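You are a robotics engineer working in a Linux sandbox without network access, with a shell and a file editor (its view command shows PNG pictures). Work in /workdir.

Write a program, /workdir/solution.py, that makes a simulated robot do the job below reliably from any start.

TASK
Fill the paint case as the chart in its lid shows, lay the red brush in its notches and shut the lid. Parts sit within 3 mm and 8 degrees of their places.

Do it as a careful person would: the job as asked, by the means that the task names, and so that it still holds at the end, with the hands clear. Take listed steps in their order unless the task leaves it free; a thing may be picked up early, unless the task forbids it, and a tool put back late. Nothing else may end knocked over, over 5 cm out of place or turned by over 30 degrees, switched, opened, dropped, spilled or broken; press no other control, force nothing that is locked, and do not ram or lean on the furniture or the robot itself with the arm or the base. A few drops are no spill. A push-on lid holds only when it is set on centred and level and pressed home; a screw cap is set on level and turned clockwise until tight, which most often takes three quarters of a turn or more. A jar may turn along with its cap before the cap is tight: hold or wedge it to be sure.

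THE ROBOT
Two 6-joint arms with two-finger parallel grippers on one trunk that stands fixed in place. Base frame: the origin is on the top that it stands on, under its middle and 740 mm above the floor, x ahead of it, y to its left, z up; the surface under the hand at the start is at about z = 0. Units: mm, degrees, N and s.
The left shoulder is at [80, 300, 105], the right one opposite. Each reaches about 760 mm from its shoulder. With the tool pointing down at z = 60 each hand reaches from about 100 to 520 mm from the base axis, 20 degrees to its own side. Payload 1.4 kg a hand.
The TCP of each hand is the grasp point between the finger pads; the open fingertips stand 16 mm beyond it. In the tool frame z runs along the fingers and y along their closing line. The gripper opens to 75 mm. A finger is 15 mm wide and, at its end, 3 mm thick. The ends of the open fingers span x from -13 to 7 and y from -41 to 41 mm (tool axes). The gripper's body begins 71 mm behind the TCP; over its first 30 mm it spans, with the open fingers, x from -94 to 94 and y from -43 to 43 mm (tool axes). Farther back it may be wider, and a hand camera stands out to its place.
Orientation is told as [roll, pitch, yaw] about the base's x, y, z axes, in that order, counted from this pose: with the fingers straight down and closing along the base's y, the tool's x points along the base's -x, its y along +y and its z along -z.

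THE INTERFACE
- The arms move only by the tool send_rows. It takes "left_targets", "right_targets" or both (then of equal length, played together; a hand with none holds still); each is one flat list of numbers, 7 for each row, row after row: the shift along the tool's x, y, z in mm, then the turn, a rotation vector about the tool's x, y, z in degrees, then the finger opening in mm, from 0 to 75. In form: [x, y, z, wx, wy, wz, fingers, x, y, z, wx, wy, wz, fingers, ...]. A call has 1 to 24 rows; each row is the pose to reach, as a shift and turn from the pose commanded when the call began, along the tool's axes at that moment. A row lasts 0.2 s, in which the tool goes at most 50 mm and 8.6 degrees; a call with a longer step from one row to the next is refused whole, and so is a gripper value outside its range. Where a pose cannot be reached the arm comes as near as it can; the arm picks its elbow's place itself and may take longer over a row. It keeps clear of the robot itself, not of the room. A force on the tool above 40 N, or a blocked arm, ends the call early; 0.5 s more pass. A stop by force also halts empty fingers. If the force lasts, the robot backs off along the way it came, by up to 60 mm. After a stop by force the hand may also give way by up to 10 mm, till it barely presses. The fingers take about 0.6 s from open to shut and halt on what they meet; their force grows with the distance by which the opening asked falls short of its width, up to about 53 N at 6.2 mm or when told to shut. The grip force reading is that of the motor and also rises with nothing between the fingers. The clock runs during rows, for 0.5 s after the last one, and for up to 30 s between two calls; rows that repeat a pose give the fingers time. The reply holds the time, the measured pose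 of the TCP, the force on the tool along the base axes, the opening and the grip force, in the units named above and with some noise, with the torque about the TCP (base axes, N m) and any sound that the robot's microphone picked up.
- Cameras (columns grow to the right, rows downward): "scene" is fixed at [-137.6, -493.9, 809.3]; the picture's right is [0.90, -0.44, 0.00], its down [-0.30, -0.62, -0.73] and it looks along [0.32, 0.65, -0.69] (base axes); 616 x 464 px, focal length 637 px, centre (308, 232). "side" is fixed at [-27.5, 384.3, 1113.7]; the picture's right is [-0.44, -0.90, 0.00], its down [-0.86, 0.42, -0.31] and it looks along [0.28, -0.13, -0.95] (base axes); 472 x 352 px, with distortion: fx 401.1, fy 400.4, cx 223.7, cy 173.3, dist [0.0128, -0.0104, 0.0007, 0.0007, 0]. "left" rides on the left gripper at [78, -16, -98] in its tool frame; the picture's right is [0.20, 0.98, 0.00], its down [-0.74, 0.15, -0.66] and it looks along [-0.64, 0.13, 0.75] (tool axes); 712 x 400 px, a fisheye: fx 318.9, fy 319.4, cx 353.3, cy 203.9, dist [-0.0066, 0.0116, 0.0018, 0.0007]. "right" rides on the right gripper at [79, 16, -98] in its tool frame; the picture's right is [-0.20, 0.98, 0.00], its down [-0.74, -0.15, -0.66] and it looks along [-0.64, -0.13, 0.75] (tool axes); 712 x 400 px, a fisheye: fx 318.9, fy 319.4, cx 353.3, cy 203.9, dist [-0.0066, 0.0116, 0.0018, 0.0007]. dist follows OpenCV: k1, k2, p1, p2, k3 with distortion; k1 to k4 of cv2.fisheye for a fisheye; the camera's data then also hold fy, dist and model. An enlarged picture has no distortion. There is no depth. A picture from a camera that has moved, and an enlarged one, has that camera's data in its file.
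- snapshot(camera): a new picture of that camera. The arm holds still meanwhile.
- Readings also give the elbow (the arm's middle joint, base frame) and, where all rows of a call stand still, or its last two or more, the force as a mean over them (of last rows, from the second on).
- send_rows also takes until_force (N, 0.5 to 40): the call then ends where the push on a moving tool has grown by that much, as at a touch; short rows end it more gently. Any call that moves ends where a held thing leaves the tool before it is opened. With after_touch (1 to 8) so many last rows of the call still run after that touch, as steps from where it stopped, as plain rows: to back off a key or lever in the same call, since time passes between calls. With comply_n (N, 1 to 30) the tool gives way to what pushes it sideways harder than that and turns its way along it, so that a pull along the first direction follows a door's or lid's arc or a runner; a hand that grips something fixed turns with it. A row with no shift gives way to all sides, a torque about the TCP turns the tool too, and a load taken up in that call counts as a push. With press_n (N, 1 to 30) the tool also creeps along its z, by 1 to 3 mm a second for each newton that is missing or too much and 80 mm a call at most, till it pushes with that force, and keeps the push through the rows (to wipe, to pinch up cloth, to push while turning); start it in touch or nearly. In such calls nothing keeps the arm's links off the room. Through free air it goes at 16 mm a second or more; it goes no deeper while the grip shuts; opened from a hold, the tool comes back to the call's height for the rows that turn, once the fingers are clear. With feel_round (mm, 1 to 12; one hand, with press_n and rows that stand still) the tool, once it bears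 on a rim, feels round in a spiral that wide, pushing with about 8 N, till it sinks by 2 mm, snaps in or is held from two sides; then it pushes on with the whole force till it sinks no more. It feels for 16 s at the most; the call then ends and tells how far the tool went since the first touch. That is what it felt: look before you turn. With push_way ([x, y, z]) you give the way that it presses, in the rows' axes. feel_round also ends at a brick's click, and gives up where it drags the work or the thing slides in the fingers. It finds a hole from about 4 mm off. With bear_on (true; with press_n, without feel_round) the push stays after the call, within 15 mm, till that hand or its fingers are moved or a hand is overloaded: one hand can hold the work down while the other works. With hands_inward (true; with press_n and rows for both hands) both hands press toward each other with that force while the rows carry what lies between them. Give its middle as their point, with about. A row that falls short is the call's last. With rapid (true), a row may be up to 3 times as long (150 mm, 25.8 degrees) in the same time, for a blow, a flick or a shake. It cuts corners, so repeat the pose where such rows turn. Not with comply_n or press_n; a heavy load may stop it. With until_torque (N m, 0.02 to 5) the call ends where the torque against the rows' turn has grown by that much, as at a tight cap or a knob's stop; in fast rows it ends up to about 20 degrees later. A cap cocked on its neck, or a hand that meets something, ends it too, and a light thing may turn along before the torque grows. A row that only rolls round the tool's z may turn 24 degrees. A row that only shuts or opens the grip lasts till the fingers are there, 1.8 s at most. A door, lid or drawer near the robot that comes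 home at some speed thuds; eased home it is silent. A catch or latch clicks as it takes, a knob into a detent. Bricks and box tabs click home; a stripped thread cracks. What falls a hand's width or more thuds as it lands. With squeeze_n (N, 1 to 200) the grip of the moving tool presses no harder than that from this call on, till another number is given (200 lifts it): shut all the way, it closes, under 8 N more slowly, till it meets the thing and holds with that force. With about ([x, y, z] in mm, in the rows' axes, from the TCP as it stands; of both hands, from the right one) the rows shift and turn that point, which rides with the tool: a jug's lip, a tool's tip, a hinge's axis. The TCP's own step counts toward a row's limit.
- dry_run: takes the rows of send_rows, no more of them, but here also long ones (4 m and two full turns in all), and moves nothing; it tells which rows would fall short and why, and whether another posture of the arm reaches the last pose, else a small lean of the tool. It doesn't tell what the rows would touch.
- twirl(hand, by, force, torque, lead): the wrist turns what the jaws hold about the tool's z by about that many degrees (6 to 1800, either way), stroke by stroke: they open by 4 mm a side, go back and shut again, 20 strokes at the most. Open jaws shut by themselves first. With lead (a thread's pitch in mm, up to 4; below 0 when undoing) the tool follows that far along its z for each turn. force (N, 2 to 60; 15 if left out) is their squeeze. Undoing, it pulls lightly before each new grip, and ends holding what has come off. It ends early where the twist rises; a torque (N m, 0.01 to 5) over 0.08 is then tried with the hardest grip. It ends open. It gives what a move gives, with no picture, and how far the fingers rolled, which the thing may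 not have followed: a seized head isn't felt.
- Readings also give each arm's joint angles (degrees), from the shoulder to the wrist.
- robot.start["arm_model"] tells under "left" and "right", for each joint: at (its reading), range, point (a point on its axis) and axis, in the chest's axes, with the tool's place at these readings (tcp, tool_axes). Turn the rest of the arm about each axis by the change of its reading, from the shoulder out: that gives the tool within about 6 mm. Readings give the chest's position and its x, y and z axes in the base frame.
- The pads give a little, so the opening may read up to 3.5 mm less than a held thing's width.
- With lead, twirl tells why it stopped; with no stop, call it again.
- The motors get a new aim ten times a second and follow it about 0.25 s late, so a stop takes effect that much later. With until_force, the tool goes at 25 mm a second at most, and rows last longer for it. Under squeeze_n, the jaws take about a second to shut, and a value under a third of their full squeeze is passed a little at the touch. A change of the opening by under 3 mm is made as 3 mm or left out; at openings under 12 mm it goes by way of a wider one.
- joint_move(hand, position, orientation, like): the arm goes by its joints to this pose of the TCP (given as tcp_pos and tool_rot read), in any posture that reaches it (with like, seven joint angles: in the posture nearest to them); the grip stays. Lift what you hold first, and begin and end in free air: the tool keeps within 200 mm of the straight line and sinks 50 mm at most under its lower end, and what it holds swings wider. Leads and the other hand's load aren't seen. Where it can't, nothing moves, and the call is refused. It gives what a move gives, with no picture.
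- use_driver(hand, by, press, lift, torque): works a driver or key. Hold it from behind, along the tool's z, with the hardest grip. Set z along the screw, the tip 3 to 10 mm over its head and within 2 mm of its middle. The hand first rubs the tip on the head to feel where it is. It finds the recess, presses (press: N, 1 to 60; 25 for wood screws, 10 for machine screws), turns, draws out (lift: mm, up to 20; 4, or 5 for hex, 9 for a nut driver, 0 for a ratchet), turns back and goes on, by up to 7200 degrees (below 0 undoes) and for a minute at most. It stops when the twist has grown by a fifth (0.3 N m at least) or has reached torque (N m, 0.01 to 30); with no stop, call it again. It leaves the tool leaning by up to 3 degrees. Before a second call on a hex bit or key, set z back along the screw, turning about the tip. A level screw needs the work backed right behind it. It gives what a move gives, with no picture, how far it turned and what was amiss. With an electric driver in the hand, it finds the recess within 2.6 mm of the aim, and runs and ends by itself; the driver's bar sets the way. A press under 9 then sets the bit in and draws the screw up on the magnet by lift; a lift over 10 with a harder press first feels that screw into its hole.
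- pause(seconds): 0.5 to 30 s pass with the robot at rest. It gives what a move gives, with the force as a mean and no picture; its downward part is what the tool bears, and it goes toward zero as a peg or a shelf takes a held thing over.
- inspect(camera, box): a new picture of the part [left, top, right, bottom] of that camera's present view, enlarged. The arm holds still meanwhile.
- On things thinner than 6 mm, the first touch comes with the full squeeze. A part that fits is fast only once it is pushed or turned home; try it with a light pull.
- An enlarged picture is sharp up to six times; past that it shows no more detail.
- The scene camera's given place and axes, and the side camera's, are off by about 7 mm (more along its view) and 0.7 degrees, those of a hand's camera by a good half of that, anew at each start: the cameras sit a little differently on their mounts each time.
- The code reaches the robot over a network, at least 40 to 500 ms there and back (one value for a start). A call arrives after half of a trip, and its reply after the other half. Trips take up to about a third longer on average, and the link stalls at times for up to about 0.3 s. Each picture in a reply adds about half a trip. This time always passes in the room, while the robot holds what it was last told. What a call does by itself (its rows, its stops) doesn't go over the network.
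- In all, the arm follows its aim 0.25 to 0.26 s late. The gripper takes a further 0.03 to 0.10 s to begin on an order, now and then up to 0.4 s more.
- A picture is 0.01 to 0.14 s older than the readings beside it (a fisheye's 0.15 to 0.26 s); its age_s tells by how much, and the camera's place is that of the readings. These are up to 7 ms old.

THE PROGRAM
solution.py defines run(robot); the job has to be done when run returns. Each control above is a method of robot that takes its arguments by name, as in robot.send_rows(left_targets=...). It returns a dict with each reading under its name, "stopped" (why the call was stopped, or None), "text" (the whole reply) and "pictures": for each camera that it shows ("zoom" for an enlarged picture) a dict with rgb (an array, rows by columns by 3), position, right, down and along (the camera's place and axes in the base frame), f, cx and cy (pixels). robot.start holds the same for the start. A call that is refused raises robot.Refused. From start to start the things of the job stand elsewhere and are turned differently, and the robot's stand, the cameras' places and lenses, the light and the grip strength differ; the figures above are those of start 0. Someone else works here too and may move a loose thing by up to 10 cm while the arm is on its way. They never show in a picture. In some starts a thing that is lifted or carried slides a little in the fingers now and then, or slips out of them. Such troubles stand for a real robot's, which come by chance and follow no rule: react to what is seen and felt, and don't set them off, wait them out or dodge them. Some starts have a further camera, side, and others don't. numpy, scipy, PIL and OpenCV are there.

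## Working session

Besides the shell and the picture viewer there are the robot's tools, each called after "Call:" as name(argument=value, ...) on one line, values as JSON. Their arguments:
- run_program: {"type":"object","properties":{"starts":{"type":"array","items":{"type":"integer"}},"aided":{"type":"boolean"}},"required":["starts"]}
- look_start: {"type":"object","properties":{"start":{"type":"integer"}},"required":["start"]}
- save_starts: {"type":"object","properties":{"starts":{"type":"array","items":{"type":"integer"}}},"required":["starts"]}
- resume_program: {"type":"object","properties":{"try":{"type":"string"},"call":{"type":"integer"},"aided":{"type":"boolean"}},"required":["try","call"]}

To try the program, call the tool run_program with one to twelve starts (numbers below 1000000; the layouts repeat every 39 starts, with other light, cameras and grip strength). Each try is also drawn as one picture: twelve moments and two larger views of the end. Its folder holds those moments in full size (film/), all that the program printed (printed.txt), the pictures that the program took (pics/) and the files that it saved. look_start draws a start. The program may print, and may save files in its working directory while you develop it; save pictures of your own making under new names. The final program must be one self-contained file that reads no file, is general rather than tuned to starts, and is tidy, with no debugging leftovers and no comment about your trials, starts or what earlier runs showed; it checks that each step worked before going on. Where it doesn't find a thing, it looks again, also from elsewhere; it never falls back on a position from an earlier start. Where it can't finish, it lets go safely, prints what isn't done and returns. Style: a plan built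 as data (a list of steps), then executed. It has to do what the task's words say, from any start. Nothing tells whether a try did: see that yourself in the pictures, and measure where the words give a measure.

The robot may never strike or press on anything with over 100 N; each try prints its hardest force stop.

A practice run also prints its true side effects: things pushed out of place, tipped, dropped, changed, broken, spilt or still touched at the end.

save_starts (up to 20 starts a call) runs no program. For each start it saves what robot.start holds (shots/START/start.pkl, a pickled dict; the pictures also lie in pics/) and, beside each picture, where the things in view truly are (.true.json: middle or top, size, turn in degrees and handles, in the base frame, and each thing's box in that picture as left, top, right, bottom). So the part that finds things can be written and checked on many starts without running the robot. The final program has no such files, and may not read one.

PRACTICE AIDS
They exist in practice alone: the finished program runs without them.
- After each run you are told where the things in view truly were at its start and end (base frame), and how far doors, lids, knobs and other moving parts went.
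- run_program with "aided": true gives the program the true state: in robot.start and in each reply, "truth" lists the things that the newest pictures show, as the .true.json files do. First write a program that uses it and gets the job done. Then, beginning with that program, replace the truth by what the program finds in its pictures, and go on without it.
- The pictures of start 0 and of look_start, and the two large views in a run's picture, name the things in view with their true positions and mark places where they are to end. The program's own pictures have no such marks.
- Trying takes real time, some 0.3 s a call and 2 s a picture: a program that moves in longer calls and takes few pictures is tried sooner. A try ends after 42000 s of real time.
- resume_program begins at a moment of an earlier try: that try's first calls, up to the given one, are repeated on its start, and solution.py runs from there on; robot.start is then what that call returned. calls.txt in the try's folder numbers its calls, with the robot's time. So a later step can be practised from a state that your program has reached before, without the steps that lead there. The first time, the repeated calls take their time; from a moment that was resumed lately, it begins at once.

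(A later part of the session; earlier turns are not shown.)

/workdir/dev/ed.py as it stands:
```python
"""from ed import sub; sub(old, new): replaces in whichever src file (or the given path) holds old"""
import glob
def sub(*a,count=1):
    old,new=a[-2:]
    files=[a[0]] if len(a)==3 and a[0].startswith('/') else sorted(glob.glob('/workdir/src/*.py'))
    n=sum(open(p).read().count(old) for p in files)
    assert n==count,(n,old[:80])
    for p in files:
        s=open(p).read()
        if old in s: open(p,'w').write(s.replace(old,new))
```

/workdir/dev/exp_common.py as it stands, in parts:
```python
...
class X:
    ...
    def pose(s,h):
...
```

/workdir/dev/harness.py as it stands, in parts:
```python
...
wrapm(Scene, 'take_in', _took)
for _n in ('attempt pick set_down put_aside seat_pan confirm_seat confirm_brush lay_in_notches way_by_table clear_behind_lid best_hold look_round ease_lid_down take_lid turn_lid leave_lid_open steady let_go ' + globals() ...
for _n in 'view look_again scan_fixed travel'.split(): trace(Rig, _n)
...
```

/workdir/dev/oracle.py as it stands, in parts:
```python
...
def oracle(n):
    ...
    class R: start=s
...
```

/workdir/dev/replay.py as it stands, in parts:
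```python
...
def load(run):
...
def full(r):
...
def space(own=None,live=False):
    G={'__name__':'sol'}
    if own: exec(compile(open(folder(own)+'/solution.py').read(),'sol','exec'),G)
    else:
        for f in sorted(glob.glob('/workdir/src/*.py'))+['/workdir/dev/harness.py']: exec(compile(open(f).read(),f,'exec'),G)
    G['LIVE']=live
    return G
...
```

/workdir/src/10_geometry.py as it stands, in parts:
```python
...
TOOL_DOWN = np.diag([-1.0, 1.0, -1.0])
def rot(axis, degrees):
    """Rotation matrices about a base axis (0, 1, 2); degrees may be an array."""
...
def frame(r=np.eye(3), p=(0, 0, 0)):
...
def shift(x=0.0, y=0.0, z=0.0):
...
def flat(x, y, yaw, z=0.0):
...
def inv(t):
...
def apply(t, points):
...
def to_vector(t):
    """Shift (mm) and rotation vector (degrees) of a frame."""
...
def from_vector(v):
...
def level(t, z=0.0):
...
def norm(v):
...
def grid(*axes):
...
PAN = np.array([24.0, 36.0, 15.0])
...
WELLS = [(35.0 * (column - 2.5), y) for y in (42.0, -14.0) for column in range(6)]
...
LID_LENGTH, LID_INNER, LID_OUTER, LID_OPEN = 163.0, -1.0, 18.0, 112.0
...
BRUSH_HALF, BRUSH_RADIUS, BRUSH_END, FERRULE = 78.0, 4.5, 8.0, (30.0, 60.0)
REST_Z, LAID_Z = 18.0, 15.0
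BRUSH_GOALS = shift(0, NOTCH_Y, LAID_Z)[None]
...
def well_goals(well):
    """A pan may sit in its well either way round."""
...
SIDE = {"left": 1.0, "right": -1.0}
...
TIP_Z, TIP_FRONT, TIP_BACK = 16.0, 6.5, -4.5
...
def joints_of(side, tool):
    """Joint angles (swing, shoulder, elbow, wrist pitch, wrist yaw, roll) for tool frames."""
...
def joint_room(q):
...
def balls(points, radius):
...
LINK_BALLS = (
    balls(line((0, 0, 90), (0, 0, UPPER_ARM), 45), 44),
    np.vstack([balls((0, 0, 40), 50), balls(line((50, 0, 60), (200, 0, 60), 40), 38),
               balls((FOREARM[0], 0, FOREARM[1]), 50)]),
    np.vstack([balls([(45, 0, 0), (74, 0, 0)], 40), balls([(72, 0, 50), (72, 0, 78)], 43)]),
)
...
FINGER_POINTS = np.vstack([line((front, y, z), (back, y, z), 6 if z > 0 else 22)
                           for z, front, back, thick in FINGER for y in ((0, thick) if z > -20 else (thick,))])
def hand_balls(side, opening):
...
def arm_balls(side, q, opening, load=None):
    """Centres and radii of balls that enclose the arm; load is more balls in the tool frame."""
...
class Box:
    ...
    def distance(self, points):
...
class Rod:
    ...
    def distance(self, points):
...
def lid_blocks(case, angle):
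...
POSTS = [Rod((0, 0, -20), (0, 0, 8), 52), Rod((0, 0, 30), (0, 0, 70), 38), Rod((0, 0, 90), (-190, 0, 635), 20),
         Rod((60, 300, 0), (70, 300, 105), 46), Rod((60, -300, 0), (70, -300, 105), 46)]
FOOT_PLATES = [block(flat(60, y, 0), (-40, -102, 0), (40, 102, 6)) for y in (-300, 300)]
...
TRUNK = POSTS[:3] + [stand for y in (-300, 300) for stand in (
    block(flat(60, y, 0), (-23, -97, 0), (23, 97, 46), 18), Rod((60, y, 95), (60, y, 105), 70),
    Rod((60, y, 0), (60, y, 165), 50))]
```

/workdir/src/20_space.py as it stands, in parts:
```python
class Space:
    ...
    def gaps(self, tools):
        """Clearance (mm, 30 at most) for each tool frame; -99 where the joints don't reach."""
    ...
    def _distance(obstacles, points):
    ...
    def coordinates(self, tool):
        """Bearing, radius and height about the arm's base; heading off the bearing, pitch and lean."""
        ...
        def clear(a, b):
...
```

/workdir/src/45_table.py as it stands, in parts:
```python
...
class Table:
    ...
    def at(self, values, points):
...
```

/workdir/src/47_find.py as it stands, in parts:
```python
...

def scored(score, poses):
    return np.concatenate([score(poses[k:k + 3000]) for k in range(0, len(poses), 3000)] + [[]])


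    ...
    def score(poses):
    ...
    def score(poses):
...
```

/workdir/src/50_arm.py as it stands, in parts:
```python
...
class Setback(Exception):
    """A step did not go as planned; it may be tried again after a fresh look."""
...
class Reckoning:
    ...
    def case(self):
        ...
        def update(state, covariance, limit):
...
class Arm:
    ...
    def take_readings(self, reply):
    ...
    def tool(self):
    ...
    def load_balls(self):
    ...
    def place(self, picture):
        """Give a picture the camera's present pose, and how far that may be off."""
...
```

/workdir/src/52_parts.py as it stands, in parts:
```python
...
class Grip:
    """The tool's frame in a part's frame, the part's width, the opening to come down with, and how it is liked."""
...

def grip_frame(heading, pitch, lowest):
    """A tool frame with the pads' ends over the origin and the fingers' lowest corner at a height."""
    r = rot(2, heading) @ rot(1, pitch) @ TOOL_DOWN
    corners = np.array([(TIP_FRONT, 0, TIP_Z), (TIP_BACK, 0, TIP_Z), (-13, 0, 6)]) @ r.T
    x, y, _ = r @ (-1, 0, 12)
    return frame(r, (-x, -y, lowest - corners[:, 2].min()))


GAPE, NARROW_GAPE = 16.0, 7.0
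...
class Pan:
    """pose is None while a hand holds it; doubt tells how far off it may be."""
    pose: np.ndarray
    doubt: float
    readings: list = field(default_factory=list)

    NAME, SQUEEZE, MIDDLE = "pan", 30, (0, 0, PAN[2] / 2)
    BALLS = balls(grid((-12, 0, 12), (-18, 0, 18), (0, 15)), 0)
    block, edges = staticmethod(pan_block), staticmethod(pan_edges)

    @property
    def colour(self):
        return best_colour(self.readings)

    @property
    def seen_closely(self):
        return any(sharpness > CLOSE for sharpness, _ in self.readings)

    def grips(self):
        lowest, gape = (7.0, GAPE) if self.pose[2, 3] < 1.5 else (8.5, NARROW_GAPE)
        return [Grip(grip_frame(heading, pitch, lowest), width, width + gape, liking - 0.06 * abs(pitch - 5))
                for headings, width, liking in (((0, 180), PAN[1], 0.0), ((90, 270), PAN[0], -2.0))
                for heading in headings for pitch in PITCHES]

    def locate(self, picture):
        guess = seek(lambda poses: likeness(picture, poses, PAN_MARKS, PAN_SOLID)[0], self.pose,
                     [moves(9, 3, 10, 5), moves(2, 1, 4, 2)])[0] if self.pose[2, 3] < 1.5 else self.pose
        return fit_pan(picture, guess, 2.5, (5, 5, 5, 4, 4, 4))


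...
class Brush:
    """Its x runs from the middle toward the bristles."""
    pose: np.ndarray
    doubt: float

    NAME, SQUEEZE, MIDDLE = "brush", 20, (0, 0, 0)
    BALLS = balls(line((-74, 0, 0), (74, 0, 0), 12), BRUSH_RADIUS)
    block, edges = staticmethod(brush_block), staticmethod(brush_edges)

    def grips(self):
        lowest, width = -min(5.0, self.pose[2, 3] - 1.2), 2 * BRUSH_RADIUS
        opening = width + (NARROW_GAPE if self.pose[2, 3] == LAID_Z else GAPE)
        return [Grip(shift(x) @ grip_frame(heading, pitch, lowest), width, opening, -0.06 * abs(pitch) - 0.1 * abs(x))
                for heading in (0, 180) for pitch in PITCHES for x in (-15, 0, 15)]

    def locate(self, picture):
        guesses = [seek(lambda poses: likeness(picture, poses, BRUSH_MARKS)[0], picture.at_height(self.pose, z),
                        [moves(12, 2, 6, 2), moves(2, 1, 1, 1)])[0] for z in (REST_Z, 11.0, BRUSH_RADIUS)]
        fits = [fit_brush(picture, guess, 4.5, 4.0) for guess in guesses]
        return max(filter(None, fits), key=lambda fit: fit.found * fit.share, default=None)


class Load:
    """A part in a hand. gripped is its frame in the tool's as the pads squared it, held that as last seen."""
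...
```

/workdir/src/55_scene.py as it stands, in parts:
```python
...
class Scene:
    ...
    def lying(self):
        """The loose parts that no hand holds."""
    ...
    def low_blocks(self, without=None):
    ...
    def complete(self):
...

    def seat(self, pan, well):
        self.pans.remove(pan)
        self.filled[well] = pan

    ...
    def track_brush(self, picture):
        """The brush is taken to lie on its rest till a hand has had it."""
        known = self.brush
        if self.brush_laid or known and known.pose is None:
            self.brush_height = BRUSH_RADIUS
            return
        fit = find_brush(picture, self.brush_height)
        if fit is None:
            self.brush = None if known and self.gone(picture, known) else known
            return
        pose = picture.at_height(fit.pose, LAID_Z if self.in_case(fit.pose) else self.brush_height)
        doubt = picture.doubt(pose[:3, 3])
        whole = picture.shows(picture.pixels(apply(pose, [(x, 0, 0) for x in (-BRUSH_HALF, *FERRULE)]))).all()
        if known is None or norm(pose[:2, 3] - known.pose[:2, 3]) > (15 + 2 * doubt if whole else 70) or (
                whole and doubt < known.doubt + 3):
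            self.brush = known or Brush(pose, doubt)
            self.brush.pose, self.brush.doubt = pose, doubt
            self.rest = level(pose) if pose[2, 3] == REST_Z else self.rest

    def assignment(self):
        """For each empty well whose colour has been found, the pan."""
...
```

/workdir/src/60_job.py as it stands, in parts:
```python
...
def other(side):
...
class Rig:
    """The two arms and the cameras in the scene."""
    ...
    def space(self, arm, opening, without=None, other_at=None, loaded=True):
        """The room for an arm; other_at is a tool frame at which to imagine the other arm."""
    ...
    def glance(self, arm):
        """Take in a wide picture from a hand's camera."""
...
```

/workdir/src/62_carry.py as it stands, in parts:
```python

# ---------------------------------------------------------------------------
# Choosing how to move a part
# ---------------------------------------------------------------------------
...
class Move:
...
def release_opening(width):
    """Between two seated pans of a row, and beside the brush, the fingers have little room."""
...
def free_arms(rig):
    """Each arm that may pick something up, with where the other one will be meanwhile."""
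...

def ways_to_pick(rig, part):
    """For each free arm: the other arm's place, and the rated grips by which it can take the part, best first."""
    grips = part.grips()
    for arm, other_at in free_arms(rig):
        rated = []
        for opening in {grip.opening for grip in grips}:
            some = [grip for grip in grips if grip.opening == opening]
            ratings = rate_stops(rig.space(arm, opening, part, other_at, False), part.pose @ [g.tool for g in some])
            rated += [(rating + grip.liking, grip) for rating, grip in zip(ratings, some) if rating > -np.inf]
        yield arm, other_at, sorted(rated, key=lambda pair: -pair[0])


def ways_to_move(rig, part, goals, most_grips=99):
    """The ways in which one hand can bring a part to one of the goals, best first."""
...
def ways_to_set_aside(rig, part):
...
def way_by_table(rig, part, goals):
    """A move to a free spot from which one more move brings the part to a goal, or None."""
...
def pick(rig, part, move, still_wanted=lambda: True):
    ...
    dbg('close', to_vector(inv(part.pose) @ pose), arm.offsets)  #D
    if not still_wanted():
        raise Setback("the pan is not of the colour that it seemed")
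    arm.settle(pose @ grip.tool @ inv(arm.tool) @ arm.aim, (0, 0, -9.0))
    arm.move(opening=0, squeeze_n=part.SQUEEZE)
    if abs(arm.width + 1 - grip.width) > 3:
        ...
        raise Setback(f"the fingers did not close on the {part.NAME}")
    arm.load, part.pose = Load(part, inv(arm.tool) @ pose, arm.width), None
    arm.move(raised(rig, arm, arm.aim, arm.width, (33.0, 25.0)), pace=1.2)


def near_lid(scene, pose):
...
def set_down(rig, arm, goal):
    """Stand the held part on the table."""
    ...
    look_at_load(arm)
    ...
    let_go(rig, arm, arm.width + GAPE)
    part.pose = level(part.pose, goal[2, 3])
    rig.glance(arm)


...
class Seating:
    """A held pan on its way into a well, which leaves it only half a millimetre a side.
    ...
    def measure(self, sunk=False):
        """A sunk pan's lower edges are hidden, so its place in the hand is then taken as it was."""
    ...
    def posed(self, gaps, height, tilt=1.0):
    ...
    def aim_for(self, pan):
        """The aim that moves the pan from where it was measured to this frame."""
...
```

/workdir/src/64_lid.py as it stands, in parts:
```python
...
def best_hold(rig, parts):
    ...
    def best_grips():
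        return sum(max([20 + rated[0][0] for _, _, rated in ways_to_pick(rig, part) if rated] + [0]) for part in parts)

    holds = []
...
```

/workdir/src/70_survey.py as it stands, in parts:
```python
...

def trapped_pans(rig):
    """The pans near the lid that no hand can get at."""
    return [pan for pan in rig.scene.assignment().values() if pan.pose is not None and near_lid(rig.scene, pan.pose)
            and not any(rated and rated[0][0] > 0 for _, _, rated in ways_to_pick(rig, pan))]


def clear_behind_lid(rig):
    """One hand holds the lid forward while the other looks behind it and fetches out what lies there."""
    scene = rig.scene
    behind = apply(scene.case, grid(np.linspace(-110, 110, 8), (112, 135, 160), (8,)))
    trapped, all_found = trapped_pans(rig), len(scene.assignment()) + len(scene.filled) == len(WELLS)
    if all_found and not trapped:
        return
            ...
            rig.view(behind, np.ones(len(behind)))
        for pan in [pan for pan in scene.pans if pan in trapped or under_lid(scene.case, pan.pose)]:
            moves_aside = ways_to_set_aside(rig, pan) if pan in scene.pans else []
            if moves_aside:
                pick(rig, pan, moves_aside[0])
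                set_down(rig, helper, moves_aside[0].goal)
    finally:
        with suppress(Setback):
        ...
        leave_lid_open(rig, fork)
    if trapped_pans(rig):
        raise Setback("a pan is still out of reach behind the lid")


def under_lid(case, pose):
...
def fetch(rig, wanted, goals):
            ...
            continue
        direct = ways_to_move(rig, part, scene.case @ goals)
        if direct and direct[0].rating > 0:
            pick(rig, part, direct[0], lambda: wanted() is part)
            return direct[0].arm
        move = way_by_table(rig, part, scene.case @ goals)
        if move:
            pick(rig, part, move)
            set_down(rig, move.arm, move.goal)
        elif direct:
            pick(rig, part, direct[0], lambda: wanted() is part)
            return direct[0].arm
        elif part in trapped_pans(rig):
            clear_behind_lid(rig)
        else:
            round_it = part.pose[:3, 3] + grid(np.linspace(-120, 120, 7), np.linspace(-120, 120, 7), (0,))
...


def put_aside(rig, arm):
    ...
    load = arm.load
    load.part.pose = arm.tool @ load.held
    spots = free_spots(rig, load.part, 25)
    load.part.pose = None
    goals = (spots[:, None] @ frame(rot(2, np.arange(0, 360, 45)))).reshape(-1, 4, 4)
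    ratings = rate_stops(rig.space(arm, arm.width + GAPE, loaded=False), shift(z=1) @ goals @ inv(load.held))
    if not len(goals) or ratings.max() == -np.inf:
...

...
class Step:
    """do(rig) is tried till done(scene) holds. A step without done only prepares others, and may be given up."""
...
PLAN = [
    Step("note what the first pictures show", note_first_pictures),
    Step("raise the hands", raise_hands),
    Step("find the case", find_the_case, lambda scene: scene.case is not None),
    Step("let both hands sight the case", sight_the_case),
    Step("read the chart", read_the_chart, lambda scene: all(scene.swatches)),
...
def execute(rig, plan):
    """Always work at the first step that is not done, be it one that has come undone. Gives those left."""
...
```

```bash
cd /workdir/dev && cat > t18.py <<'E'
from oracle import *
def why(space,tool):
    q=joints_of(space.side,tool); c,r=arm_balls(space.side,q,space.opening)
    lever=norm(c-apply(tool,(0,0,TIP_Z))); r=r+0.045*np.clip(lever-20,0,300); out={}
    outer=len(LINK_BALLS[0])+len(LINK_BALLS[1])-1
    for n,O in (('low',space.low),('tall',space.tall[:-1]),('table',space.tall[-1:])): 
        d=space._distance(O,c)-r; out[n]=(round(d.min()),int(d.argmin()))
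    for k,o in enumerate(TRUNK):
        d=(o.distance(c)-r)[outer:]
        if d.min()<10: out['T%d'%k]=(round(d.min()),int(d.argmin())+outer)
    near,s=space.other; out['other']=round((norm(c[:,None]-near)-s-r[:,None]).min())
    return out,round(float(joint_room(q)))
for a in sys.argv[1:]:
    n,x,y=map(int,a.split(',')); rig=oracle(n); sc=rig.scene
    p=min(sc.pans+[sc.brush],key=lambda p:norm(p.pose[:2,3]-(x,y))); print(n,to_vector(p.pose)[[0,1,5]],'in case frame',apply(inv(sc.case),p.pose[:3,3]))
    for arm,oa in free_arms(rig):
        G=p.grips(); res=[]
        for g in G:
            sp=rig.space(arm,g.opening,p,oa,False); T=np.array([shift(z=z)@p.pose@g.tool for z in(7,35)])
            gp=sp.gaps(T); res.append((gp.min(),g,sp,T[gp.argmin()]))
        for gp,g,sp,T in sorted(res,key=lambda r:-r[0])[:3]:
            if gp>-90: print('  ',arm.side,round(gp,1),g.width,sp.coordinates(T).round(),*why(sp,T))
E
python t18.py 3,153,258 24,133,388 28,176,-250 37,34,-161 5,163,234 7,361,-244; python -c "
from lib import *
print([len(b) for b in LINK_BALLS],len(FINGER_POINTS),len(hand_balls('left',50)))"
```

```text
3 [153. 258.  52.] in case frame [-180.66 -191.18    0.  ]
   left 2.3 24.0 [-25. 107.  30. -13.  30.   0.] {'low': (2, 115), 'tall': (91, 15), 'table': (187, 15), 'T7': (6, 150), 'T8': (6, 150), 'other': 407} 18
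   left -2.7 36.0 [-21. 104.  29.  73.  40.   0.] {'low': (21, 121), 'tall': (195, 15), 'table': (150, 15), 'T7': (2, 59), 'other': 493} 20
   left -7.3 24.0 [-25. 109.  29. -13.  40.   0.] {'low': (-7, 109), 'tall': (68, 15), 'table': (166, 15), 'other': 402} 14
   right 2.3 24.0 [  80.  563.   30. -118.   30.    0.] {'low': (2, 115), 'tall': (145, 72), 'table': (217, 15), 'other': 25} 10
   right -5.8 24.0 [ 80. 561.  29.  62. -50.   0.] {'low': (-6, 150), 'tall': (140, 150), 'table': (235, 150), 'other': 23} 32
   right -7.3 24.0 [  80.  562.   29. -118.   40.    0.] {'low': (-7, 109), 'tall': (119, 15), 'table': (196, 15), 'other': 39} 10
24 [133. 388.  27.] in case frame [ 323.29 -135.22    0.  ]
   left 1.4 36.0 [ 49. 119.  30. -22.  30.   0.] {'low': (1, 115), 'tall': (245, 0), 'table': (177, 15), 'other': 526} 18
   left -7.7 24.0 [ 50. 114.  30.  67.   0.   0.] {'low': (52, 109), 'tall': (212, 150), 'table': (198, 15), 'T6': (-7, 43), 'T7': (-8, 66), 'other': 389} 27
   left -8.2 36.0 [ 49. 121.  29. -22.  40.   0.] {'low': (-8, 122), 'tall': (246, 0), 'table': (150, 15), 'other': 537} 13
28 [ 176. -250.  -84.] in case frame [127.25 237.66   0.  ]
   left -3.9 36.0 [-78. 555.  31.  -6. -30.  -0.] {'low': (61, 31), 'tall': (7, 13), 'table': (278, 0), 'T4': (-4, 121), 'other': 6} 43
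   left -5.6 36.0 [-78. 554.  30.  -6. -40.   0.] {'low': (59, 150), 'tall': (-6, 142), 'table': (268, 0), 'T4': (1, 121), 'other': 38} 63
   left -5.7 36.0 [-78. 552.  57.  -6. -50.   0.] {'low': (61, 150), 'tall': (-6, 141), 'table': (258, 0), 'other': 33} 63
   right -4.6 36.0 [  21.  125.   58. -105.   30.    0.] {'low': (34, 58), 'tall': (41, 150), 'table': (178, 15), 'T4': (-5, 117), 'other': 440} 18
   right -4.7 36.0 [  22.  125.   31. -106.   20.    0.] {'low': (22, 52), 'tall': (7, 150), 'table': (213, 15), 'T4': (-5, 124), 'other': 439} 24
   right -4.8 36.0 [ 21. 125.  31.  75. -20.  -0.] {'low': (52, 101), 'tall': (7, 129), 'table': (243, 150), 'T4': (-5, 66), 'other': 445} 25
37 [  34. -161.    0.] in case frame [ 163. -462.    0.]
   left -10.5 36.0 [-94. 462.  31. -86.  20.   0.] {'low': (157, 76), 'tall': (497, 150), 'table': (308, 15), 'T3': (-11, 41), 'other': 51} 10
   left -11.7 36.0 [-93. 462.  31. -87.  10.   0.] {'low': (153, 110), 'tall': (471, 150), 'table': (309, 15), 'T3': (-12, 41), 'other': 25} 13
   left -13.9 36.0 [-93. 462.  58. -87.   0.   0.] {'low': (159, 101), 'tall': (454, 150), 'table': (304, 15), 'T3': (-5, 27), 'other': -14} 8
   right -8.0 36.0 [103. 142.  30.  77.  30.   0.] {'low': (157, 76), 'tall': (525, 150), 'table': (256, 1), 'T3': (-8, 35), 'other': 344} 2
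   right -10.5 36.0 [102. 142.  31.  78.  20.   0.] {'low': (157, 76), 'tall': (499, 150), 'table': (228, 4), 'T3': (-11, 41), 'other': 337} 7
   right -10.7 36.0 [ 103.  142.   31. -103.  -20.    0.] {'low': (143, 52), 'tall': (478, 58), 'table': (152, 4), 'T3': (-11, 99), 'other': 286} 8
5 [163. 234.  34.] in case frame [-188.65  125.46    0.  ]
   left 1.6 24.0 [-34. 127.  30. -22.  30.   0.] {'low': (2, 115), 'tall': (3, 61), 'table': (242, 15), 'other': 305} 18
   left -2.0 24.0 [-33. 125.  31. -23.  20.  -0.] {'low': (20, 115), 'tall': (3, 61), 'table': (248, 15), 'T7': (-2, 150), 'T8': (1, 150), 'other': 317} 23
   left -7.7 24.0 [-34. 129.  29. -22.  40.   0.] {'low': (-8, 122), 'tall': (1, 55), 'table': (236, 15), 'other': 286} 13
   right 3.4 24.0 [ 78. 538.  30.  46. -40.   0.] {'low': (22, 150), 'tall': (3, 117), 'table': (182, 0), 'T7': (5, 58), 'other': 47} 48
   right 0.3 24.0 [ 78. 537.  29.  46. -50.   0.] {'low': (0, 150), 'tall': (2, 117), 'table': (178, 0), 'other': 64} 50
   right -14.2 24.0 [ 79. 539.  31.  45. -30.   0.] {'low': (44, 150), 'tall': (2, 116), 'table': (192, 0), 'T7': (-14, 58), 'T8': (4, 58), 'other': 23} 32
7 [ 361. -244.  -63.] in case frame [-38.9  220.12   0.  ]
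   left -23.4 36.0 [-61. 613.  30.  -2. -40.  -0.] {'low': (49, 21), 'tall': (-23, 13), 'table': (260, 11), 'other': 87} 35
   left -34.1 36.0 [-61. 612.  29.  -2. -50.   0.] {'low': (49, 21), 'tall': (-34, 13), 'table': (247, 11), 'other': 95} 58
   left -54.1 36.0 [-61. 611.  28.  -2. -60.   0.] {'low': (49, 21), 'tall': (-54, 13), 'table': (234, 11), 'other': 104} 74
   right 4.7 24.0 [ 10. 297.  29.  17. -50.  -0.] {'low': (6, 150), 'tall': (26, 58), 'table': (272, 5), 'other': 461} 20
   right 2.5 24.0 [ 10. 298.  58.  17. -40.  -0.] {'low': (49, 150), 'tall': (3, 65), 'table': (266, 5), 'other': 463} 35
   right -1.8 36.0 [ 10. 308.  30. -73.  30.  -0.] {'low': (-2, 58), 'tall': (8, 150), 'table': (173, 15), 'other': 508} 18
[5, 7, 4] 57 135
```

```bash
cd /workdir && cp -r src /tmp/src_021 && cd dev && python - <<'E'
from ed import sub
sub('''def grip_frame(heading, pitch, lowest):
    """A tool frame with the pads' ends over the origin and the fingers' lowest corner at a height."""
    r = rot(2, heading) @ rot(1, pitch) @ TOOL_DOWN
''','''def grip_frame(heading, pitch, lowest, lean=0.0, aside=0.0):
    """A tool frame with the pads' ends over the origin, or aside of it, and the fingers' lowest corner at a height."""
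    r = rot(2, heading) @ rot(0, lean) @ rot(1, pitch) @ TOOL_DOWN
''')
sub('''    x, y, _ = r @ (-1, 0, 12)
''','''    x, y, _ = r @ (-1, 0, 12) + rot(2, heading) @ (aside, 0, 0)
''')
sub('''    NAME, SQUEEZE, MIDDLE = "pan", 30, (0, 0, PAN[2] / 2)
''','''    NAME, SQUEEZE, MIDDLE, LYING_Z, LET_GO_Z = "pan", 30, (0, 0, PAN[2] / 2), 0.0, 0.0
''')
sub('''    def grips(self):
        lowest, gape = (7.0, GAPE) if self.pose[2, 3] < 1.5 else (8.5, NARROW_GAPE)
        return [Grip(grip_frame(heading, pitch, lowest), width, width + gape, liking - 0.06 * abs(pitch - 5))
                for headings, width, liking in (((0, 180), PAN[1], 0.0), ((90, 270), PAN[0], -2.0))
                for heading in headings for pitch in PITCHES]
''','''    def grips(self, z):
        lowest, gape = (7.0, GAPE) if z < 1.5 else (8.5, NARROW_GAPE)
        return [Grip(grip_frame(heading, pitch, lowest), width, width + gape, liking - 0.06 * abs(pitch - 5))
                for heading, width, liking in self.SIDES for pitch in PITCHES]

    def makeshift_grips(self):
        """Leaning and off-centre grips, good enough to get a pan out of a tight place."""
        return [Grip(grip_frame(heading, pitch, 7.0, lean, aside * (60 - width)), width, width + 10,
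                     -2 - 0.04 * abs(pitch) - 0.1 * abs(lean) - 4 * abs(aside))
                for heading, width, _ in self.SIDES for pitch in PITCHES
                for lean in (0, 380 / width, -380 / width) for aside in (0, 0.25, -0.25)]
''')
sub('''    BALLS = balls(grid((-12, 0, 12), (-18, 0, 18), (0, 15)), 0)
''','''    SIDES = ((0, PAN[1], 0.0), (180, PAN[1], 0.0), (90, PAN[0], -2.0), (270, PAN[0], -2.0))
    BALLS = balls(grid((-12, 0, 12), (-18, 0, 18), (0, 15)), 0)
''')
sub('''    NAME, SQUEEZE, MIDDLE = "brush", 20, (0, 0, 0)
''','''    NAME, SQUEEZE, MIDDLE, LYING_Z, LET_GO_Z = "brush", 20, (0, 0, 0), BRUSH_RADIUS, BRUSH_RADIUS + 1.5
''')
sub('''    def grips(self):
        lowest, width = -min(5.0, self.pose[2, 3] - 1.2), 2 * BRUSH_RADIUS
        opening = width + (NARROW_GAPE if self.pose[2, 3] == LAID_Z else GAPE)
        return [Grip(shift(x) @ grip_frame(heading, pitch, lowest), width, opening, -0.06 * abs(pitch) - 0.1 * abs(x))
                for heading in (0, 180) for pitch in PITCHES for x in (-15, 0, 15)]
''','''    def grips(self, z, places=(-15, 0, 15)):
        lowest, width = -min(5.0, z - 0.8), 2 * BRUSH_RADIUS
        opening = width + (NARROW_GAPE if z == LAID_Z else GAPE)
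        return [Grip(shift(x) @ grip_frame(heading, pitch, lowest), width, opening, -0.06 * abs(pitch) - 0.1 * abs(x))
                for heading in (0, 180) for pitch in PITCHES for x in places]

    def makeshift_grips(self):
        return self.grips(self.pose[2, 3], (-24, 24))
''')
s=open('/workdir/src/62_carry.py').read()
a=s.index('def ways_to_pick'); b=s.index('# ---------------------------------------------------------------------------\n# Picking up and putting down')
s=s[:a]+'''def rate_grips(rig, arm, other_at, part, grips, poses, letting_go=False):
    """For each grip and each pose of the part, how well the hand can stand there."""
    openings = np.array([release_opening(grip.width) if letting_go else grip.opening for grip in grips])
    tools = np.reshape(poses, (1, -1, 4, 4)) @ np.reshape([grip.tool for grip in grips], (-1, 1, 4, 4))
    ratings = np.zeros(tools.shape[:2])
    for opening in set(openings):
        some = tools[openings == opening]
        space = rig.space(arm, opening, part, other_at, loaded=False)
        ratings[openings == opening] = scored(partial(rate_stops, space), some.reshape(-1, 4, 4), 300).reshape(some.shape[:2])
    return ratings


def best_first(ratings, things):
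    return [(ratings[k], things[k]) for k in np.argsort(-ratings) if ratings[k] > -np.inf]


def ways_to_pick(rig, part, makeshift=False):
    """For each free arm: the other arm's place, and the rated grips by which it can take the part, best first."""
    grips = part.grips(part.pose[2, 3]) + (part.makeshift_grips() if makeshift else [])
    for arm, other_at in free_arms(rig):
        ratings = rate_grips(rig, arm, other_at, part, grips, part.pose)[:, 0] + [grip.liking for grip in grips]
        yield arm, other_at, best_first(ratings, grips)


def best_grip(rig, part, makeshift=False):
    return max((rated[0][0] for _, _, rated in ways_to_pick(rig, part, makeshift) if rated), default=-np.inf)


def best_move(rig, part, goals, likings=0.0, most_grips=99, makeshift=False):
    """The best way in which one hand can bring a part to one of the goals, or None."""
    found = []
    for arm, other_at, rated in ways_to_pick(rig, part, makeshift):
        if rated and len(goals):
            picks, grips = zip(*rated[:most_grips])
            ratings = np.c_[list(picks)] + rate_grips(rig, arm, other_at, part, grips, goals, letting_go=True) + likings
            i, j = np.unravel_index(ratings.argmax(), ratings.shape)
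            found += [Move(ratings[i, j], arm, grips[i], goals[j])] if ratings[i, j] > -np.inf else []
    return max(found, key=lambda move: move.rating, default=None)


def free_spots(rig, part, near, count=100):
    """Frames at which to let a part go on bare table, well away from everything; mostly near a point."""
    scene, table = rig.scene, rig.scene.table
    x, y, yaw = rig.rng.uniform((100, -450, 0), (520, 450, 360), (2000, 3)).T
    spots = frame(rot(2, yaw), np.column_stack([x, y, np.full(len(x), part.LET_GO_Z)]))
    points = apply(spots, part.BALLS[::2, :3])
    gaps = [o.distance(points) for o in scene.low_blocks(part) + FOOT_PLATES]
    gaps += [o.distance(points) - 50 for o in POSTS + [table]] + [table.at(table.to_edge, points) - 50]
    gaps += [o.distance(points + (0, 0, z)) - 45 for o in lid_blocks(scene.case, LID_OPEN) for z in (0, 150)]
    spots = spots[(np.min(gaps, (0, 2)) > 24) & table.at(table.bare, spots[:, :3, 3])]
    distances = norm(spots[:, :3, 3] - (near + (280, 0, 0)) / 2)
    return spots[np.argsort(distances * rig.rng.uniform(0.3, 1, len(spots)))[:count]]


def move_aside(rig, part, goals=None):
    """A move to a free spot, or None. If there are goals, one more move has to bring the part to one of them."""
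    spots, likings = free_spots(rig, part, part.pose[:3, 3]), 0.0
    if goals is not None:
        grips, onward = part.grips(part.LYING_Z), np.full(len(spots), -np.inf)
        for arm, other_at in free_arms(rig):
            ratings = rate_grips(rig, arm, other_at, part, grips, goals, letting_go=True).max(1)
            for rating, grip in best_first(ratings + [grip.liking for grip in grips], grips)[:8]:
                onward = np.maximum(onward, rating + rate_grips(rig, arm, other_at, part, [grip], spots)[0])
        spots, likings = spots[onward > -np.inf], 1.5 * onward[onward > -np.inf]
    return best_move(rig, part, spots, likings, 6, makeshift=best_grip(rig, part) < 4)


'''+s[b:]
open('/workdir/src/62_carry.py','w').write(s)
sub('''def scored(score, poses):
    return np.concatenate([score(poses[k:k + 3000]) for k in range(0, len(poses), 3000)] + [[]])
''','''def scored(score, poses, batch=3000):
    return np.concatenate([score(poses[k:k + batch]) for k in range(0, len(poses), batch)] + [[]])
''')
sub('''    part.pose = level(part.pose, goal[2, 3])
    rig.glance(arm)''','''    part.pose = level(part.pose, part.LYING_Z)
    rig.glance(arm)''')
sub('''    arm.load, part.pose = Load(part, inv(arm.tool) @ pose, arm.width), None
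''','''    arm.load = Load(part, inv(arm.tool) @ pose, arm.width)
    scene.take_up(part)
''')
sub('''    def seat(self, pan, well):''','''    def take_up(self, part):
        part.pose = None
        self.brush_height = BRUSH_RADIUS if part is self.brush else self.brush_height

    def seat(self, pan, well):''')
sub('''            self.brush_height = BRUSH_RADIUS
            return
''','''            return
''')
sub('''    load.part.pose = arm.tool @ load.held
    spots = free_spots(rig, load.part, 25)
    load.part.pose = None
    goals = (spots[:, None] @ frame(rot(2, np.arange(0, 360, 45)))).reshape(-1, 4, 4)
''','''    goals = free_spots(rig, load.part, arm.tool[:3, 3], 200)
''')
sub('''        return sum(max([20 + rated[0][0] for _, _, rated in ways_to_pick(rig, part) if rated] + [0]) for part in parts)
''','''        return sum(max(20 + best_grip(rig, part), 0) for part in parts)
''')
sub('''def trapped_pans(rig):
    """The pans near the lid that no hand can get at."""
    return [pan for pan in rig.scene.assignment().values() if pan.pose is not None and near_lid(rig.scene, pan.pose)
            and not any(rated and rated[0][0] > 0 for _, _, rated in ways_to_pick(rig, pan))]


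def clear_behind_lid(rig):
    """One hand holds the lid forward while the other looks behind it and fetches out what lies there."""
    scene = rig.scene
    behind = apply(scene.case, grid(np.linspace(-110, 110, 8), (112, 135, 160), (8,)))
    trapped, all_found = trapped_pans(rig), len(scene.assignment()) + len(scene.filled) == len(WELLS)
''','''def is_trapped(rig, part):
    """Whether a part lies near the lid, where no hand can get at it."""
    return (part.pose is not None and near_lid(rig.scene, part.pose)
            and best_grip(rig, part) < 0 and best_grip(rig, part, makeshift=True) < 2)


def clear_behind_lid(rig, parts=None):
    """One hand holds the lid forward while the other looks behind it and fetches out what lies there."""
    scene = rig.scene
    behind = apply(scene.case, grid(np.linspace(-110, 110, 8), (112, 135, 160), (8,)))
    trapped = [part for part in parts or scene.assignment().values() if is_trapped(rig, part)]
    all_found = scene.complete()
''')
sub('''        for pan in [pan for pan in scene.pans if pan in trapped or under_lid(scene.case, pan.pose)]:
            moves_aside = ways_to_set_aside(rig, pan) if pan in scene.pans else []
            if moves_aside:
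                pick(rig, pan, moves_aside[0])
                set_down(rig, helper, moves_aside[0].goal)
''','''        for part in trapped + [pan for pan in scene.pans if pan not in trapped and under_lid(scene.case, pan.pose)]:
            if part in scene.lying() and (move := move_aside(rig, part)):
                pick(rig, part, move)
                set_down(rig, helper, move.goal)
''')
sub('''    if trapped_pans(rig):
        raise Setback("a pan is still out of reach behind the lid")
''','''    if any(is_trapped(rig, part) for part in trapped):
        raise Setback("something is still out of reach behind the lid")
''')
sub('''        direct = ways_to_move(rig, part, scene.case @ goals)
        if direct and direct[0].rating > 0:
            pick(rig, part, direct[0], lambda: wanted() is part)
            return direct[0].arm
        move = way_by_table(rig, part, scene.case @ goals)
        if move:
            pick(rig, part, move)
            set_down(rig, move.arm, move.goal)
        elif direct:
            pick(rig, part, direct[0], lambda: wanted() is part)
            return direct[0].arm
        elif part in trapped_pans(rig):
            clear_behind_lid(rig)
''','''        direct = best_move(rig, part, scene.case @ goals)
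        aside = None if direct and direct.rating > 0 else move_aside(rig, part, scene.case @ goals)
        if aside:
            pick(rig, part, aside)
            set_down(rig, aside.arm, aside.goal)
        elif direct:
            pick(rig, part, direct, lambda: wanted() is part)
            return direct.arm
        elif is_trapped(rig, part):
            clear_behind_lid(rig, [part])
''')
sub('/workdir/dev/harness.py','way_by_table','move_aside')
E
cat > t_all.py <<'E'
from oracle import *
for n in map(int,sys.argv[1:]):
    rig=oracle(n); sc=rig.scene; t=time.time(); out=[]
    for k,p in enumerate(sc.pans+[sc.brush]):
        goals=sc.case@(BRUSH_GOALS if p is sc.brush else well_goals(k))
        d=best_move(rig,p,goals)
        if d and d.rating>0: continue
        r=best_grip(rig,p); r2=best_grip(rig,p,True) if r<4 else r
        if r>0 or r2>2: m=move_aside(rig,p,goals); out.append('%d:%s%s'%(k,'via%.0f'%m.rating if m else 'NOWAY','' if r>=4 else '(%.0f>%.0f)'%(r,r2)))
        else: out.append('%d:%s%s%.0f'%(k,'lid' if near_lid(sc,p.pose) else 'STUCK',np.round(p.pose[:2,3]).astype(int).tolist(),r2))
    print(n,*out,'%.0fs'%(time.time()-t),flush=True)
E
(python t_all.py $(seq 0 2 38) > /tmp/a.txt 2>&1 &  python t_all.py $(seq 1 2 38) > /tmp/b.txt 2>&1; wait); sort -n /tmp/a.txt /tmp/b.txt
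```

```text
0 1:via56(-inf>5) 12:NOWAY 8s
1 1:lid[293, -192]-inf 8:lid[507, -207]-inf 3s
2 5:lid[439, 100]-inf 2s
3 0:lid[524, 55]-inf 5:lid[500, -62]0 6:via56(-inf>6) 9:via53(-inf>6) 11s
4 3:lid[499, -173]-inf 5:lid[555, -51]-inf 8:via54(-inf>5) 4s
5 5:via54(-1>5) 5s
6 1:via58 3s
7 1:via54 7:via52 9:via58(-2>8) 8s
8 3:via56(3>6) 8:via58 7s
9 9:lid[517, -125]-inf 2s
10 10:lid[441, 273]-inf 2s
11 0:lid[427, 28]-inf 2s
12 0:lid[526, 88]-inf 2s
13 0:via53(-inf>8) 10:via55(2>9) 12:via57 10s
14 6:via57 4s
15 5:via60 4s
16 0:via60 3s
17 1:via56 2:via59 6:via53 8:via52(2>7) 12:via52 13s
18 1:lid[636, -51]-5 2s
19 1:via60 7:via50 8s
20 5:lid[472, -179]-inf 2s
21 6:via58 7:via54(-inf>7) 12:via61 13s
22 6:via53 3s
23 1:lid[300, -223]-inf 3s
24 7:via53(-inf>6) 10:via57(-inf>9) 12:lid[510, -63]-inf 10s
25 7:lid[362, -20]-inf 12:via56 4s
26 1s
27 2s
28 3:via58(-inf>8) 6s
29 3:via59 9:lid[504, -261]-inf 5s
30 1:via54 5s
31 1:lid[466, -186]-inf 2s
32 0:via58(-inf>7) 7:lid[593, 62]-inf 8:via61 12:via60 9s
33 0:via52 2s
34 9:via55(-inf>5) 5s
35 1:lid[369, -75]-inf 6:via49(-inf>2) 5s
36 4:via59 5:lid[386, 140]-inf 6s
37 0:via51 7:via48(-inf>6) 9s
38 4:lid[426, 138]-inf 5:lid[464, 228]-inf 3s
```

```bash
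cd /workdir/dev && cat > fake.py <<'E'
"""Whole plan on a kinematic fake robot with oracle perception: fake.py [-v] [seed=S] layouts"""
import oracle as O, lib, sys, time, collections
from lib import *
G=vars(lib); V='-v' in sys.argv; SEED=([int(a[5:]) for a in sys.argv if a.startswith('seed=')]+[0])[0]
COL=np.array([(1,.9,.1),(1,.5,.1),(.9,.1,.1),(1,.5,.7),(.5,.1,.7),(.1,.2,.9),(.1,.7,.7),(.1,.7,.1),(.4,.22,.1),(.45,.45,.45),(.03,.03,.03),(1,1,1)])
class Fake:
    class Refused(Exception): pass
    def __init__(s,rig):
        s.rig=rig; s.T={k:a.read.copy() for k,a in rig.arms.items()}; s.w={k:75. for k in SIDE}; s.gw=0; s.calls=0; s.rows=0; s.worst=collections.defaultdict(lambda:(99,'')); s.where=''
    def note(s,k,v):
        if v<s.worst[k][0]: s.worst[k]=(round(float(v),1),s.where+':'+'/'.join(f.f_code.co_name for f in frames()))
    def send_rows(s,left_targets=None,right_targets=None,**o):
        side='left' if left_targets else 'right'; R=np.reshape(left_targets or right_targets,(-1,7)); s.calls+=1; s.rows+=len(R)
        T=np.concatenate([[s.T[side]],s.T[side]@from_vector(R[:,:6])]); d=to_vector(inv(T[:-1])@T[1:])
        if norm(d[:,:3]).max()>50 or norm(d[:,3:]).max()>8.6: raise s.Refused('long row')
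        arm=s.rig.arms[side]; sc=s.rig.scene; mate=s.rig.arms[other(side)]; q=joints_of(side,T[1:]); s.note('room',joint_room(q).min())
        w=R[-1,6] if R[-1,6]>0 else s.gw-1
        c,r=arm_balls(side,q,w,arm.load_balls())
        for f in frames():
            if f.f_code.co_name in('take_lid','turn_lid','leave_lid_open','ease_lid_down'): break
        else: s.note('lid',min((b.distance(c)-r).min() for b in sc.lid_blocks()))
        s.note('table',(sc.table.distance(c)-r).min()); s.note('z',(c[...,2]-r).min())
        outer=len(LINK_BALLS[0])+len(LINK_BALLS[1])-1
        s.note('trunk',min((b.distance(c)-r)[:,outer:].min() for b in TRUNK))
        n,z=mate.balls(); s.note('other',(norm(c[::3,:,None]-n)-z-r[:,None]).min())
        own=s.part if not arm.load else None
        if not arm.load: s.note('low',min((b.distance(c)-r).min() for b in sc.low_blocks(own)))
        s.T[side]=T[-1]; s.w[side]=w; out={'stopped':None}
        for k in SIDE:
            out[k+'_tcp_pos']=s.T[k][:3,3]; out[k+'_tool_rot']=Rotation.from_matrix(s.T[k][:3,:3]@TOOL_DOWN).as_euler('xyz',degrees=True); out[k+'_width']=s.w[k]
        return out
def frames():
    f=sys._getframe(3); out=[]
    while f and len(out)<4:
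        if f.f_code.co_name not in('play','g','frames','note','send_rows'): out.append(f)
        f=f.f_back
    return out
def glance(rig,arm):
    sc=rig.scene
    if sc.lid<70 and rig.hidden: sc.pans.append(rig.hidden.pop())
    sc.seen_shut|=sc.lid==0; sc.table.unseen*=0.7
    return None,None
Rig.glance=glance; Rig.scan_fixed=lambda r:None
G.update(look_closely=lambda rig,arm,p:p.pose,look_at_load=lambda *a:None,measure_case=lambda rig,a,p:rig.scene.case,feels_lid=lambda a:True,
  confirm_seat=lambda rig,a,p,w:rig.scene.seat(p,w),confirm_brush=lambda rig,a:setattr(rig.scene,'brush_laid',True))
def slide(s):
    s.arm.move(s.aim_for(s.posed(0.2,s.DIP))); s.measure(); return True
Seating.slide=slide
EV=[]
def hook(name,note):
    f=G[name]
    def g(*a,**k):
        note(*a,**k); return f(*a,**k)
    G[name]=g
def npick(rig,part,move,*a):
    rig.robot.gw=move.grip.width; rig.robot.part=part; rig.robot.where=part.NAME+str(part.pose[:2,3].astype(int))
    if V: print('  pick',move.arm.side,part.NAME,part.pose[:2,3].astype(int),'%.0f'%move.rating,move.grip.width,'%.1f'%move.grip.liking,'->',move.goal[:3,3].astype(int))
hook('pick',npick); hook('set_down',lambda *a:EV.append('via')); hook('take_lid',lambda rig,f:EV.append('lid(%s %d %d)'%(f.arm.side[0],f.x,f.end)))
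G['print']=lambda *a:(EV.append('!'+str(a[0])),V and print(*a))
if __name__=='__main__':
  for n in [int(a) for a in sys.argv[1:] if a.isdigit()]:
    rig=O.oracle(n); sc=rig.scene; rig.rng=np.random.default_rng(SEED); rig.hidden=[]; t=time.time(); EV.clear(); r=np.random.default_rng(n+SEED)
    if len(sc.pans)<12: rig.hidden=[Pan(sc.case@flat(r.uniform(-95,95),r.uniform(126,150),r.uniform(0,180)),3)]
    for k,p in enumerate(sc.pans+rig.hidden): p.readings=[(5,COL[k])]; sc.swatches[k]=[(1,COL[k])]
    for a in rig.arms.values():
        a.take_readings(rig.robot.start); a.sent=a.read
    rig.robot=Fake(rig); rig.robot.part=None; rig.reckoning.sighted=set(SIDE)
    for a in rig.arms.values(): a.robot=rig.robot
    left=[s.name for s in execute(rig,PLAN[1:]) if s.done]; execute(rig,[Step('back',withdraw)])
    E=collections.Counter(EV)
    print(n,'OK' if not left else 'LEFT '+left[0],'%.0fs'%(time.time()-t),rig.robot.calls,'; '.join(k+('*%d'%v if v>1 else '') for k,v in E.items()),
      {k:v for k,v in rig.robot.worst.items() if v[0]<{'room':1,'z':0,'low':-0.5}.get(k,1)},flush=True)
E
timeout 500 python fake.py -v 0
```

```text
  pick left pan [ 292 -125] 17 24.0 -4.7 -> [445 150   6]
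  pick left pan [248  35] 55 36.0 -4.9 -> [187 202   0]
fill well 2 of the back row: no clear way for the left arm
  pick left pan [248  35] 55 36.0 -4.9 -> [155 177   0]
fill well 2 of the back row: no clear way for the left arm
  pick left pan [248  35] 44 36.0 -4.9 -> [ 161 -132    0]
fill well 2 of the back row: no clear way for the left arm
  pick left pan [248  35] 52 36.0 -4.9 -> [154 168   0]
fill well 2 of the back row: no clear way for the left arm
  pick left pan [248  35] 56 36.0 -4.9 -> [158 185   0]
fill well 2 of the back row: no clear way for the left arm
  pick left pan [248  35] 53 36.0 -4.9 -> [160 171   0]
fill well 2 of the back row: no clear way for the left arm
  pick left pan [248  35] 55 36.0 -4.9 -> [172 157   0]
fill well 2 of the back row: no clear way for the left arm
back: no clear way for the left arm
back: no clear way for the left arm
back: no clear way for the left arm
0 LEFT fill well 2 of the back row 160s 21 !fill well 2 of the back row: no clear way for the left arm*7; !back: no clear way for the left arm*3 {'room': (-61.5, 'pan[ 292 -125]:settle/hover/seat_pan/fill_well'), 'lid': (-38.4, 'pan[ 292 -125]:move/sink/seat_pan/fill_well'), 'table': (-6.6, 'pan[ 292 -125]:settle/hover/seat_pan/fill_well')}
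```

```bash
cd /workdir/dev && sed -i 's/look_at_load=lambda \*a:None/look_at_load=lambda a,*b:setattr(a.load,"held",a.load.gripped)/' fake.py && timeout 560 python fake.py -v 0
```

```text
  pick left pan [ 292 -125] 17 24.0 -4.7 -> [445 150   6]
  pick left pan [248  35] 55 36.0 -4.9 -> [187 202   0]
  pick left pan [187 202] 25 36.0 -0.3 -> [410 147   6]
  pick left pan [218 352] 22 36.0 -0.3 -> [375 145   6]
  pick left pan [152 100] 24 36.0 -0.9 -> [340 142   6]
  pick left pan [297 405] 24 36.0 -0.3 -> [305 140   6]
  pick left pan [297 313] 25 36.0 -0.3 -> [270 137   6]
  pick left pan [266 557] 23 36.0 -0.3 -> [441 206   6]
  pick left pan [413 -33] 14 24.0 -4.7 -> [406 203   6]
  pick left pan [230 -91] 22 36.0 -1.5 -> [371 201   6]
  pick left pan [ 408 -165] 19 36.0 -2.7 -> [336 198   6]
  pick left pan [257 463] 23 36.0 -2.1 -> [301 196   6]
  pick left pan [203 581] 25 36.0 -0.3 -> [266 193   6]
lay the brush in its notches: it is not found, or no hand can take it
lay the brush in its notches: it is not found, or no hand can take it
lay the brush in its notches: it is not found, or no hand can take it
lay the brush in its notches: it is not found, or no hand can take it
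lay the brush in its notches: it is not found, or no hand can take it
lay the brush in its notches: it is not found, or no hand can take it
lay the brush in its notches: it is not found, or no hand can take it
0 LEFT lay the brush in its notches 65s 194 via; !lay the brush in its notches: it is not found, or no hand can take it*7 {'z': (-1.0, 'pan[248  35]:move/lower/set_down/fetch')}
```

```bash
cd /workdir/dev && python - <<'E'
from ed import sub
sub('''def clear_behind_lid(rig, parts=None):''','''def clear_behind_lid(rig, trapped=None):''')
sub('''    trapped = [part for part in parts or scene.assignment().values() if is_trapped(rig, part)]
''','''    trapped = trapped or [pan for pan in scene.assignment().values() if is_trapped(rig, pan)]
''')
sub('''    for _ in range(3):
        part = wanted()
        if part is None:''','''    for n in range(4):
        part = wanted()
        if part is None:''')
sub('''        elif is_trapped(rig, part):
''','''        elif n > 0 and near_lid(scene, part.pose):
''')
E
cat > allfake.sh <<'E'
#!/bin/bash
cd /workdir/dev; export OMP_NUM_THREADS=1 OPENBLAS_NUM_THREADS=1
python fake.py "$@" $(seq 0 2 38) > /tmp/a.txt 2>&1 & python fake.py "$@" $(seq 1 2 38) > /tmp/b.txt 2>&1; wait
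E
chmod +x allfake.sh; ./allfake.sh; sort -n /tmp/a.txt /tmp/b.txt
```

```text
Still running in the background as job /tmp/bash_jobs.1000/ec55ac2eb875 (pid 6733).
```

```bash
sort -n /tmp/a.txt /tmp/b.txt | cut -c1-420 | sed "s/'z': (-1.0, [^)]*)//"
```

```text
0 OK 54s 239 via*3; lid(l 50 55); lid(l 90 -4) {}
1 OK 52s 231 lid(l 90 55); via*2; lid(l 104 -4) {}
2 OK 33s 221 lid(r 90 55); via; lid(l -90 -4) {'table': (-7.0, ':move/raise_hands/attempt/execute'), }
3 OK 43s 259 lid(l -90 55); via*3; !fetch out pans from behind the lid: something is still out of reach behind the lid; lid(r 104 30); lid(l -104 -4) {}
4 OK 30s 238 lid(l -90 55); via*3; lid(l -104 -4) {}
5 OK 71s 247 lid(r -90 30); via*2; !fill well 4 of the front row: no clear way for the left arm; lid(r -90 -4) {}
6 OK 22s 198 via; lid(l -104 -4) {}
7 OK 68s 238 via*3; lid(l 104 -4) {, 'low': (-2.3, 'brush[ 451 -272]:move/follow/turn_lid/take_lid')}
8 OK 26s 206 via*2; lid(r 104 -4) {}
9 OK 21s 217 lid(l -104 30); via; lid(r 104 -4) {}
10 OK 30s 217 lid(r 90 55); via; lid(l 90 -4) {}
11 OK 32s 220 lid(r 104 30); via; lid(r 90 -4) {}
12 LEFT fill well 1 of the back row 85s 12 !fetch out pans from behind the lid: the lid cannot be held aside*3; !fill well 1 of the back row: the lid cannot be held aside*7 {}
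13 OK 63s 227 !fill well 1 of the back row: no clear way for the left arm; via*3; lid(l 90 -4) {}
14 OK 36s 238 lid(l -104 55); via*2; lid(r -104 -4) {}
15 OK 32s 211 via; lid(l -104 -4) {}
16 OK 22s 201 via; lid(l 90 -4) {, 'low': (-0.7, 'pan[66 60]:move/pick/fetch/fill_well')}
17 OK 37s 246 via*5; lid(l 104 -4) {}
18 OK 47s 197 !fetch out pans from behind the lid: the lid cannot be held aside*3; via; lid(l -104 -4) {, 'trunk': (-3.9, 'pan[636 -51]:move/lower/set_down/fetch')}
19 OK 28s 210 via*2; lid(l 104 -4) {}
20 OK 27s 225 lid(l -104 30); via; lid(l -104 -4) {}
21 OK 49s 231 via*4; !fill well 6 of the front row: the pan cannot be put in as it is held; lid(r -104 -4) {}
22 OK 27s 202 via; lid(l 104 -4) {}
23 OK 79s 244 lid(l 90 55); via*2; lid(l 90 -4) {'lid': (-1.4, 'pan[ 275 -319]:move/slide/seat_pan/fill_well'), }
24 LEFT lay the brush in its notches 91s 197 via*2; !lay the brush in its notches: the lid cannot be held aside*7 {}
25 OK 40s 238 lid(l 50 55); via*3; lid(l 104 -4) {}
26 OK 36s 225 lid(l -90 30); via; lid(r 104 -4) {}
27 OK 39s 226 lid(l -90 30); via*2; !fetch out pans from behind the lid: no clear way for the right arm; lid(r 90 -4) {}
28 OK 63s 205 via; lid(l 90 -4) {'lid': (-1.4, 'pan[ 242 -316]:move/slide/seat_pan/fill_well'), }
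29 OK 39s 229 lid(l -90 30); via*3; !fetch out pans from behind the lid: no clear way for the right arm; lid(r -104 -4) {}
30 OK 16s 198 via; lid(l 104 -4) {}
31 OK 17s 216 lid(l -104 30); via; lid(r -90 -4) {}
32 LEFT fill well 2 of the front row 72s 114 !fetch out pans from behind the lid: the lid cannot be held aside*3; via; !fill well 2 of the front row: the lid cannot be held aside*7 {}
33 OK 33s 203 via; lid(l -90 -4) {'table': (-11.0, ':move/raise_hands/attempt/execute'), }
34 OK 24s 197 via; lid(r 90 -4) {}
35 OK 50s 234 lid(l -90 55); via*2; lid(l -90 -4) {}
36 OK 36s 229 lid(r -90 55); via*2; lid(r -90 -4) {}
37 LEFT fill well 6 of the front row 83s 234 !fetch out pans from behind the lid: the lid cannot be held aside*3; via*2; !fill well 6 of the front row: the lid cannot be held aside*7 {}
38 OK 31s 238 lid(r 90 30); via*2; lid(r 90 -4) {}
```

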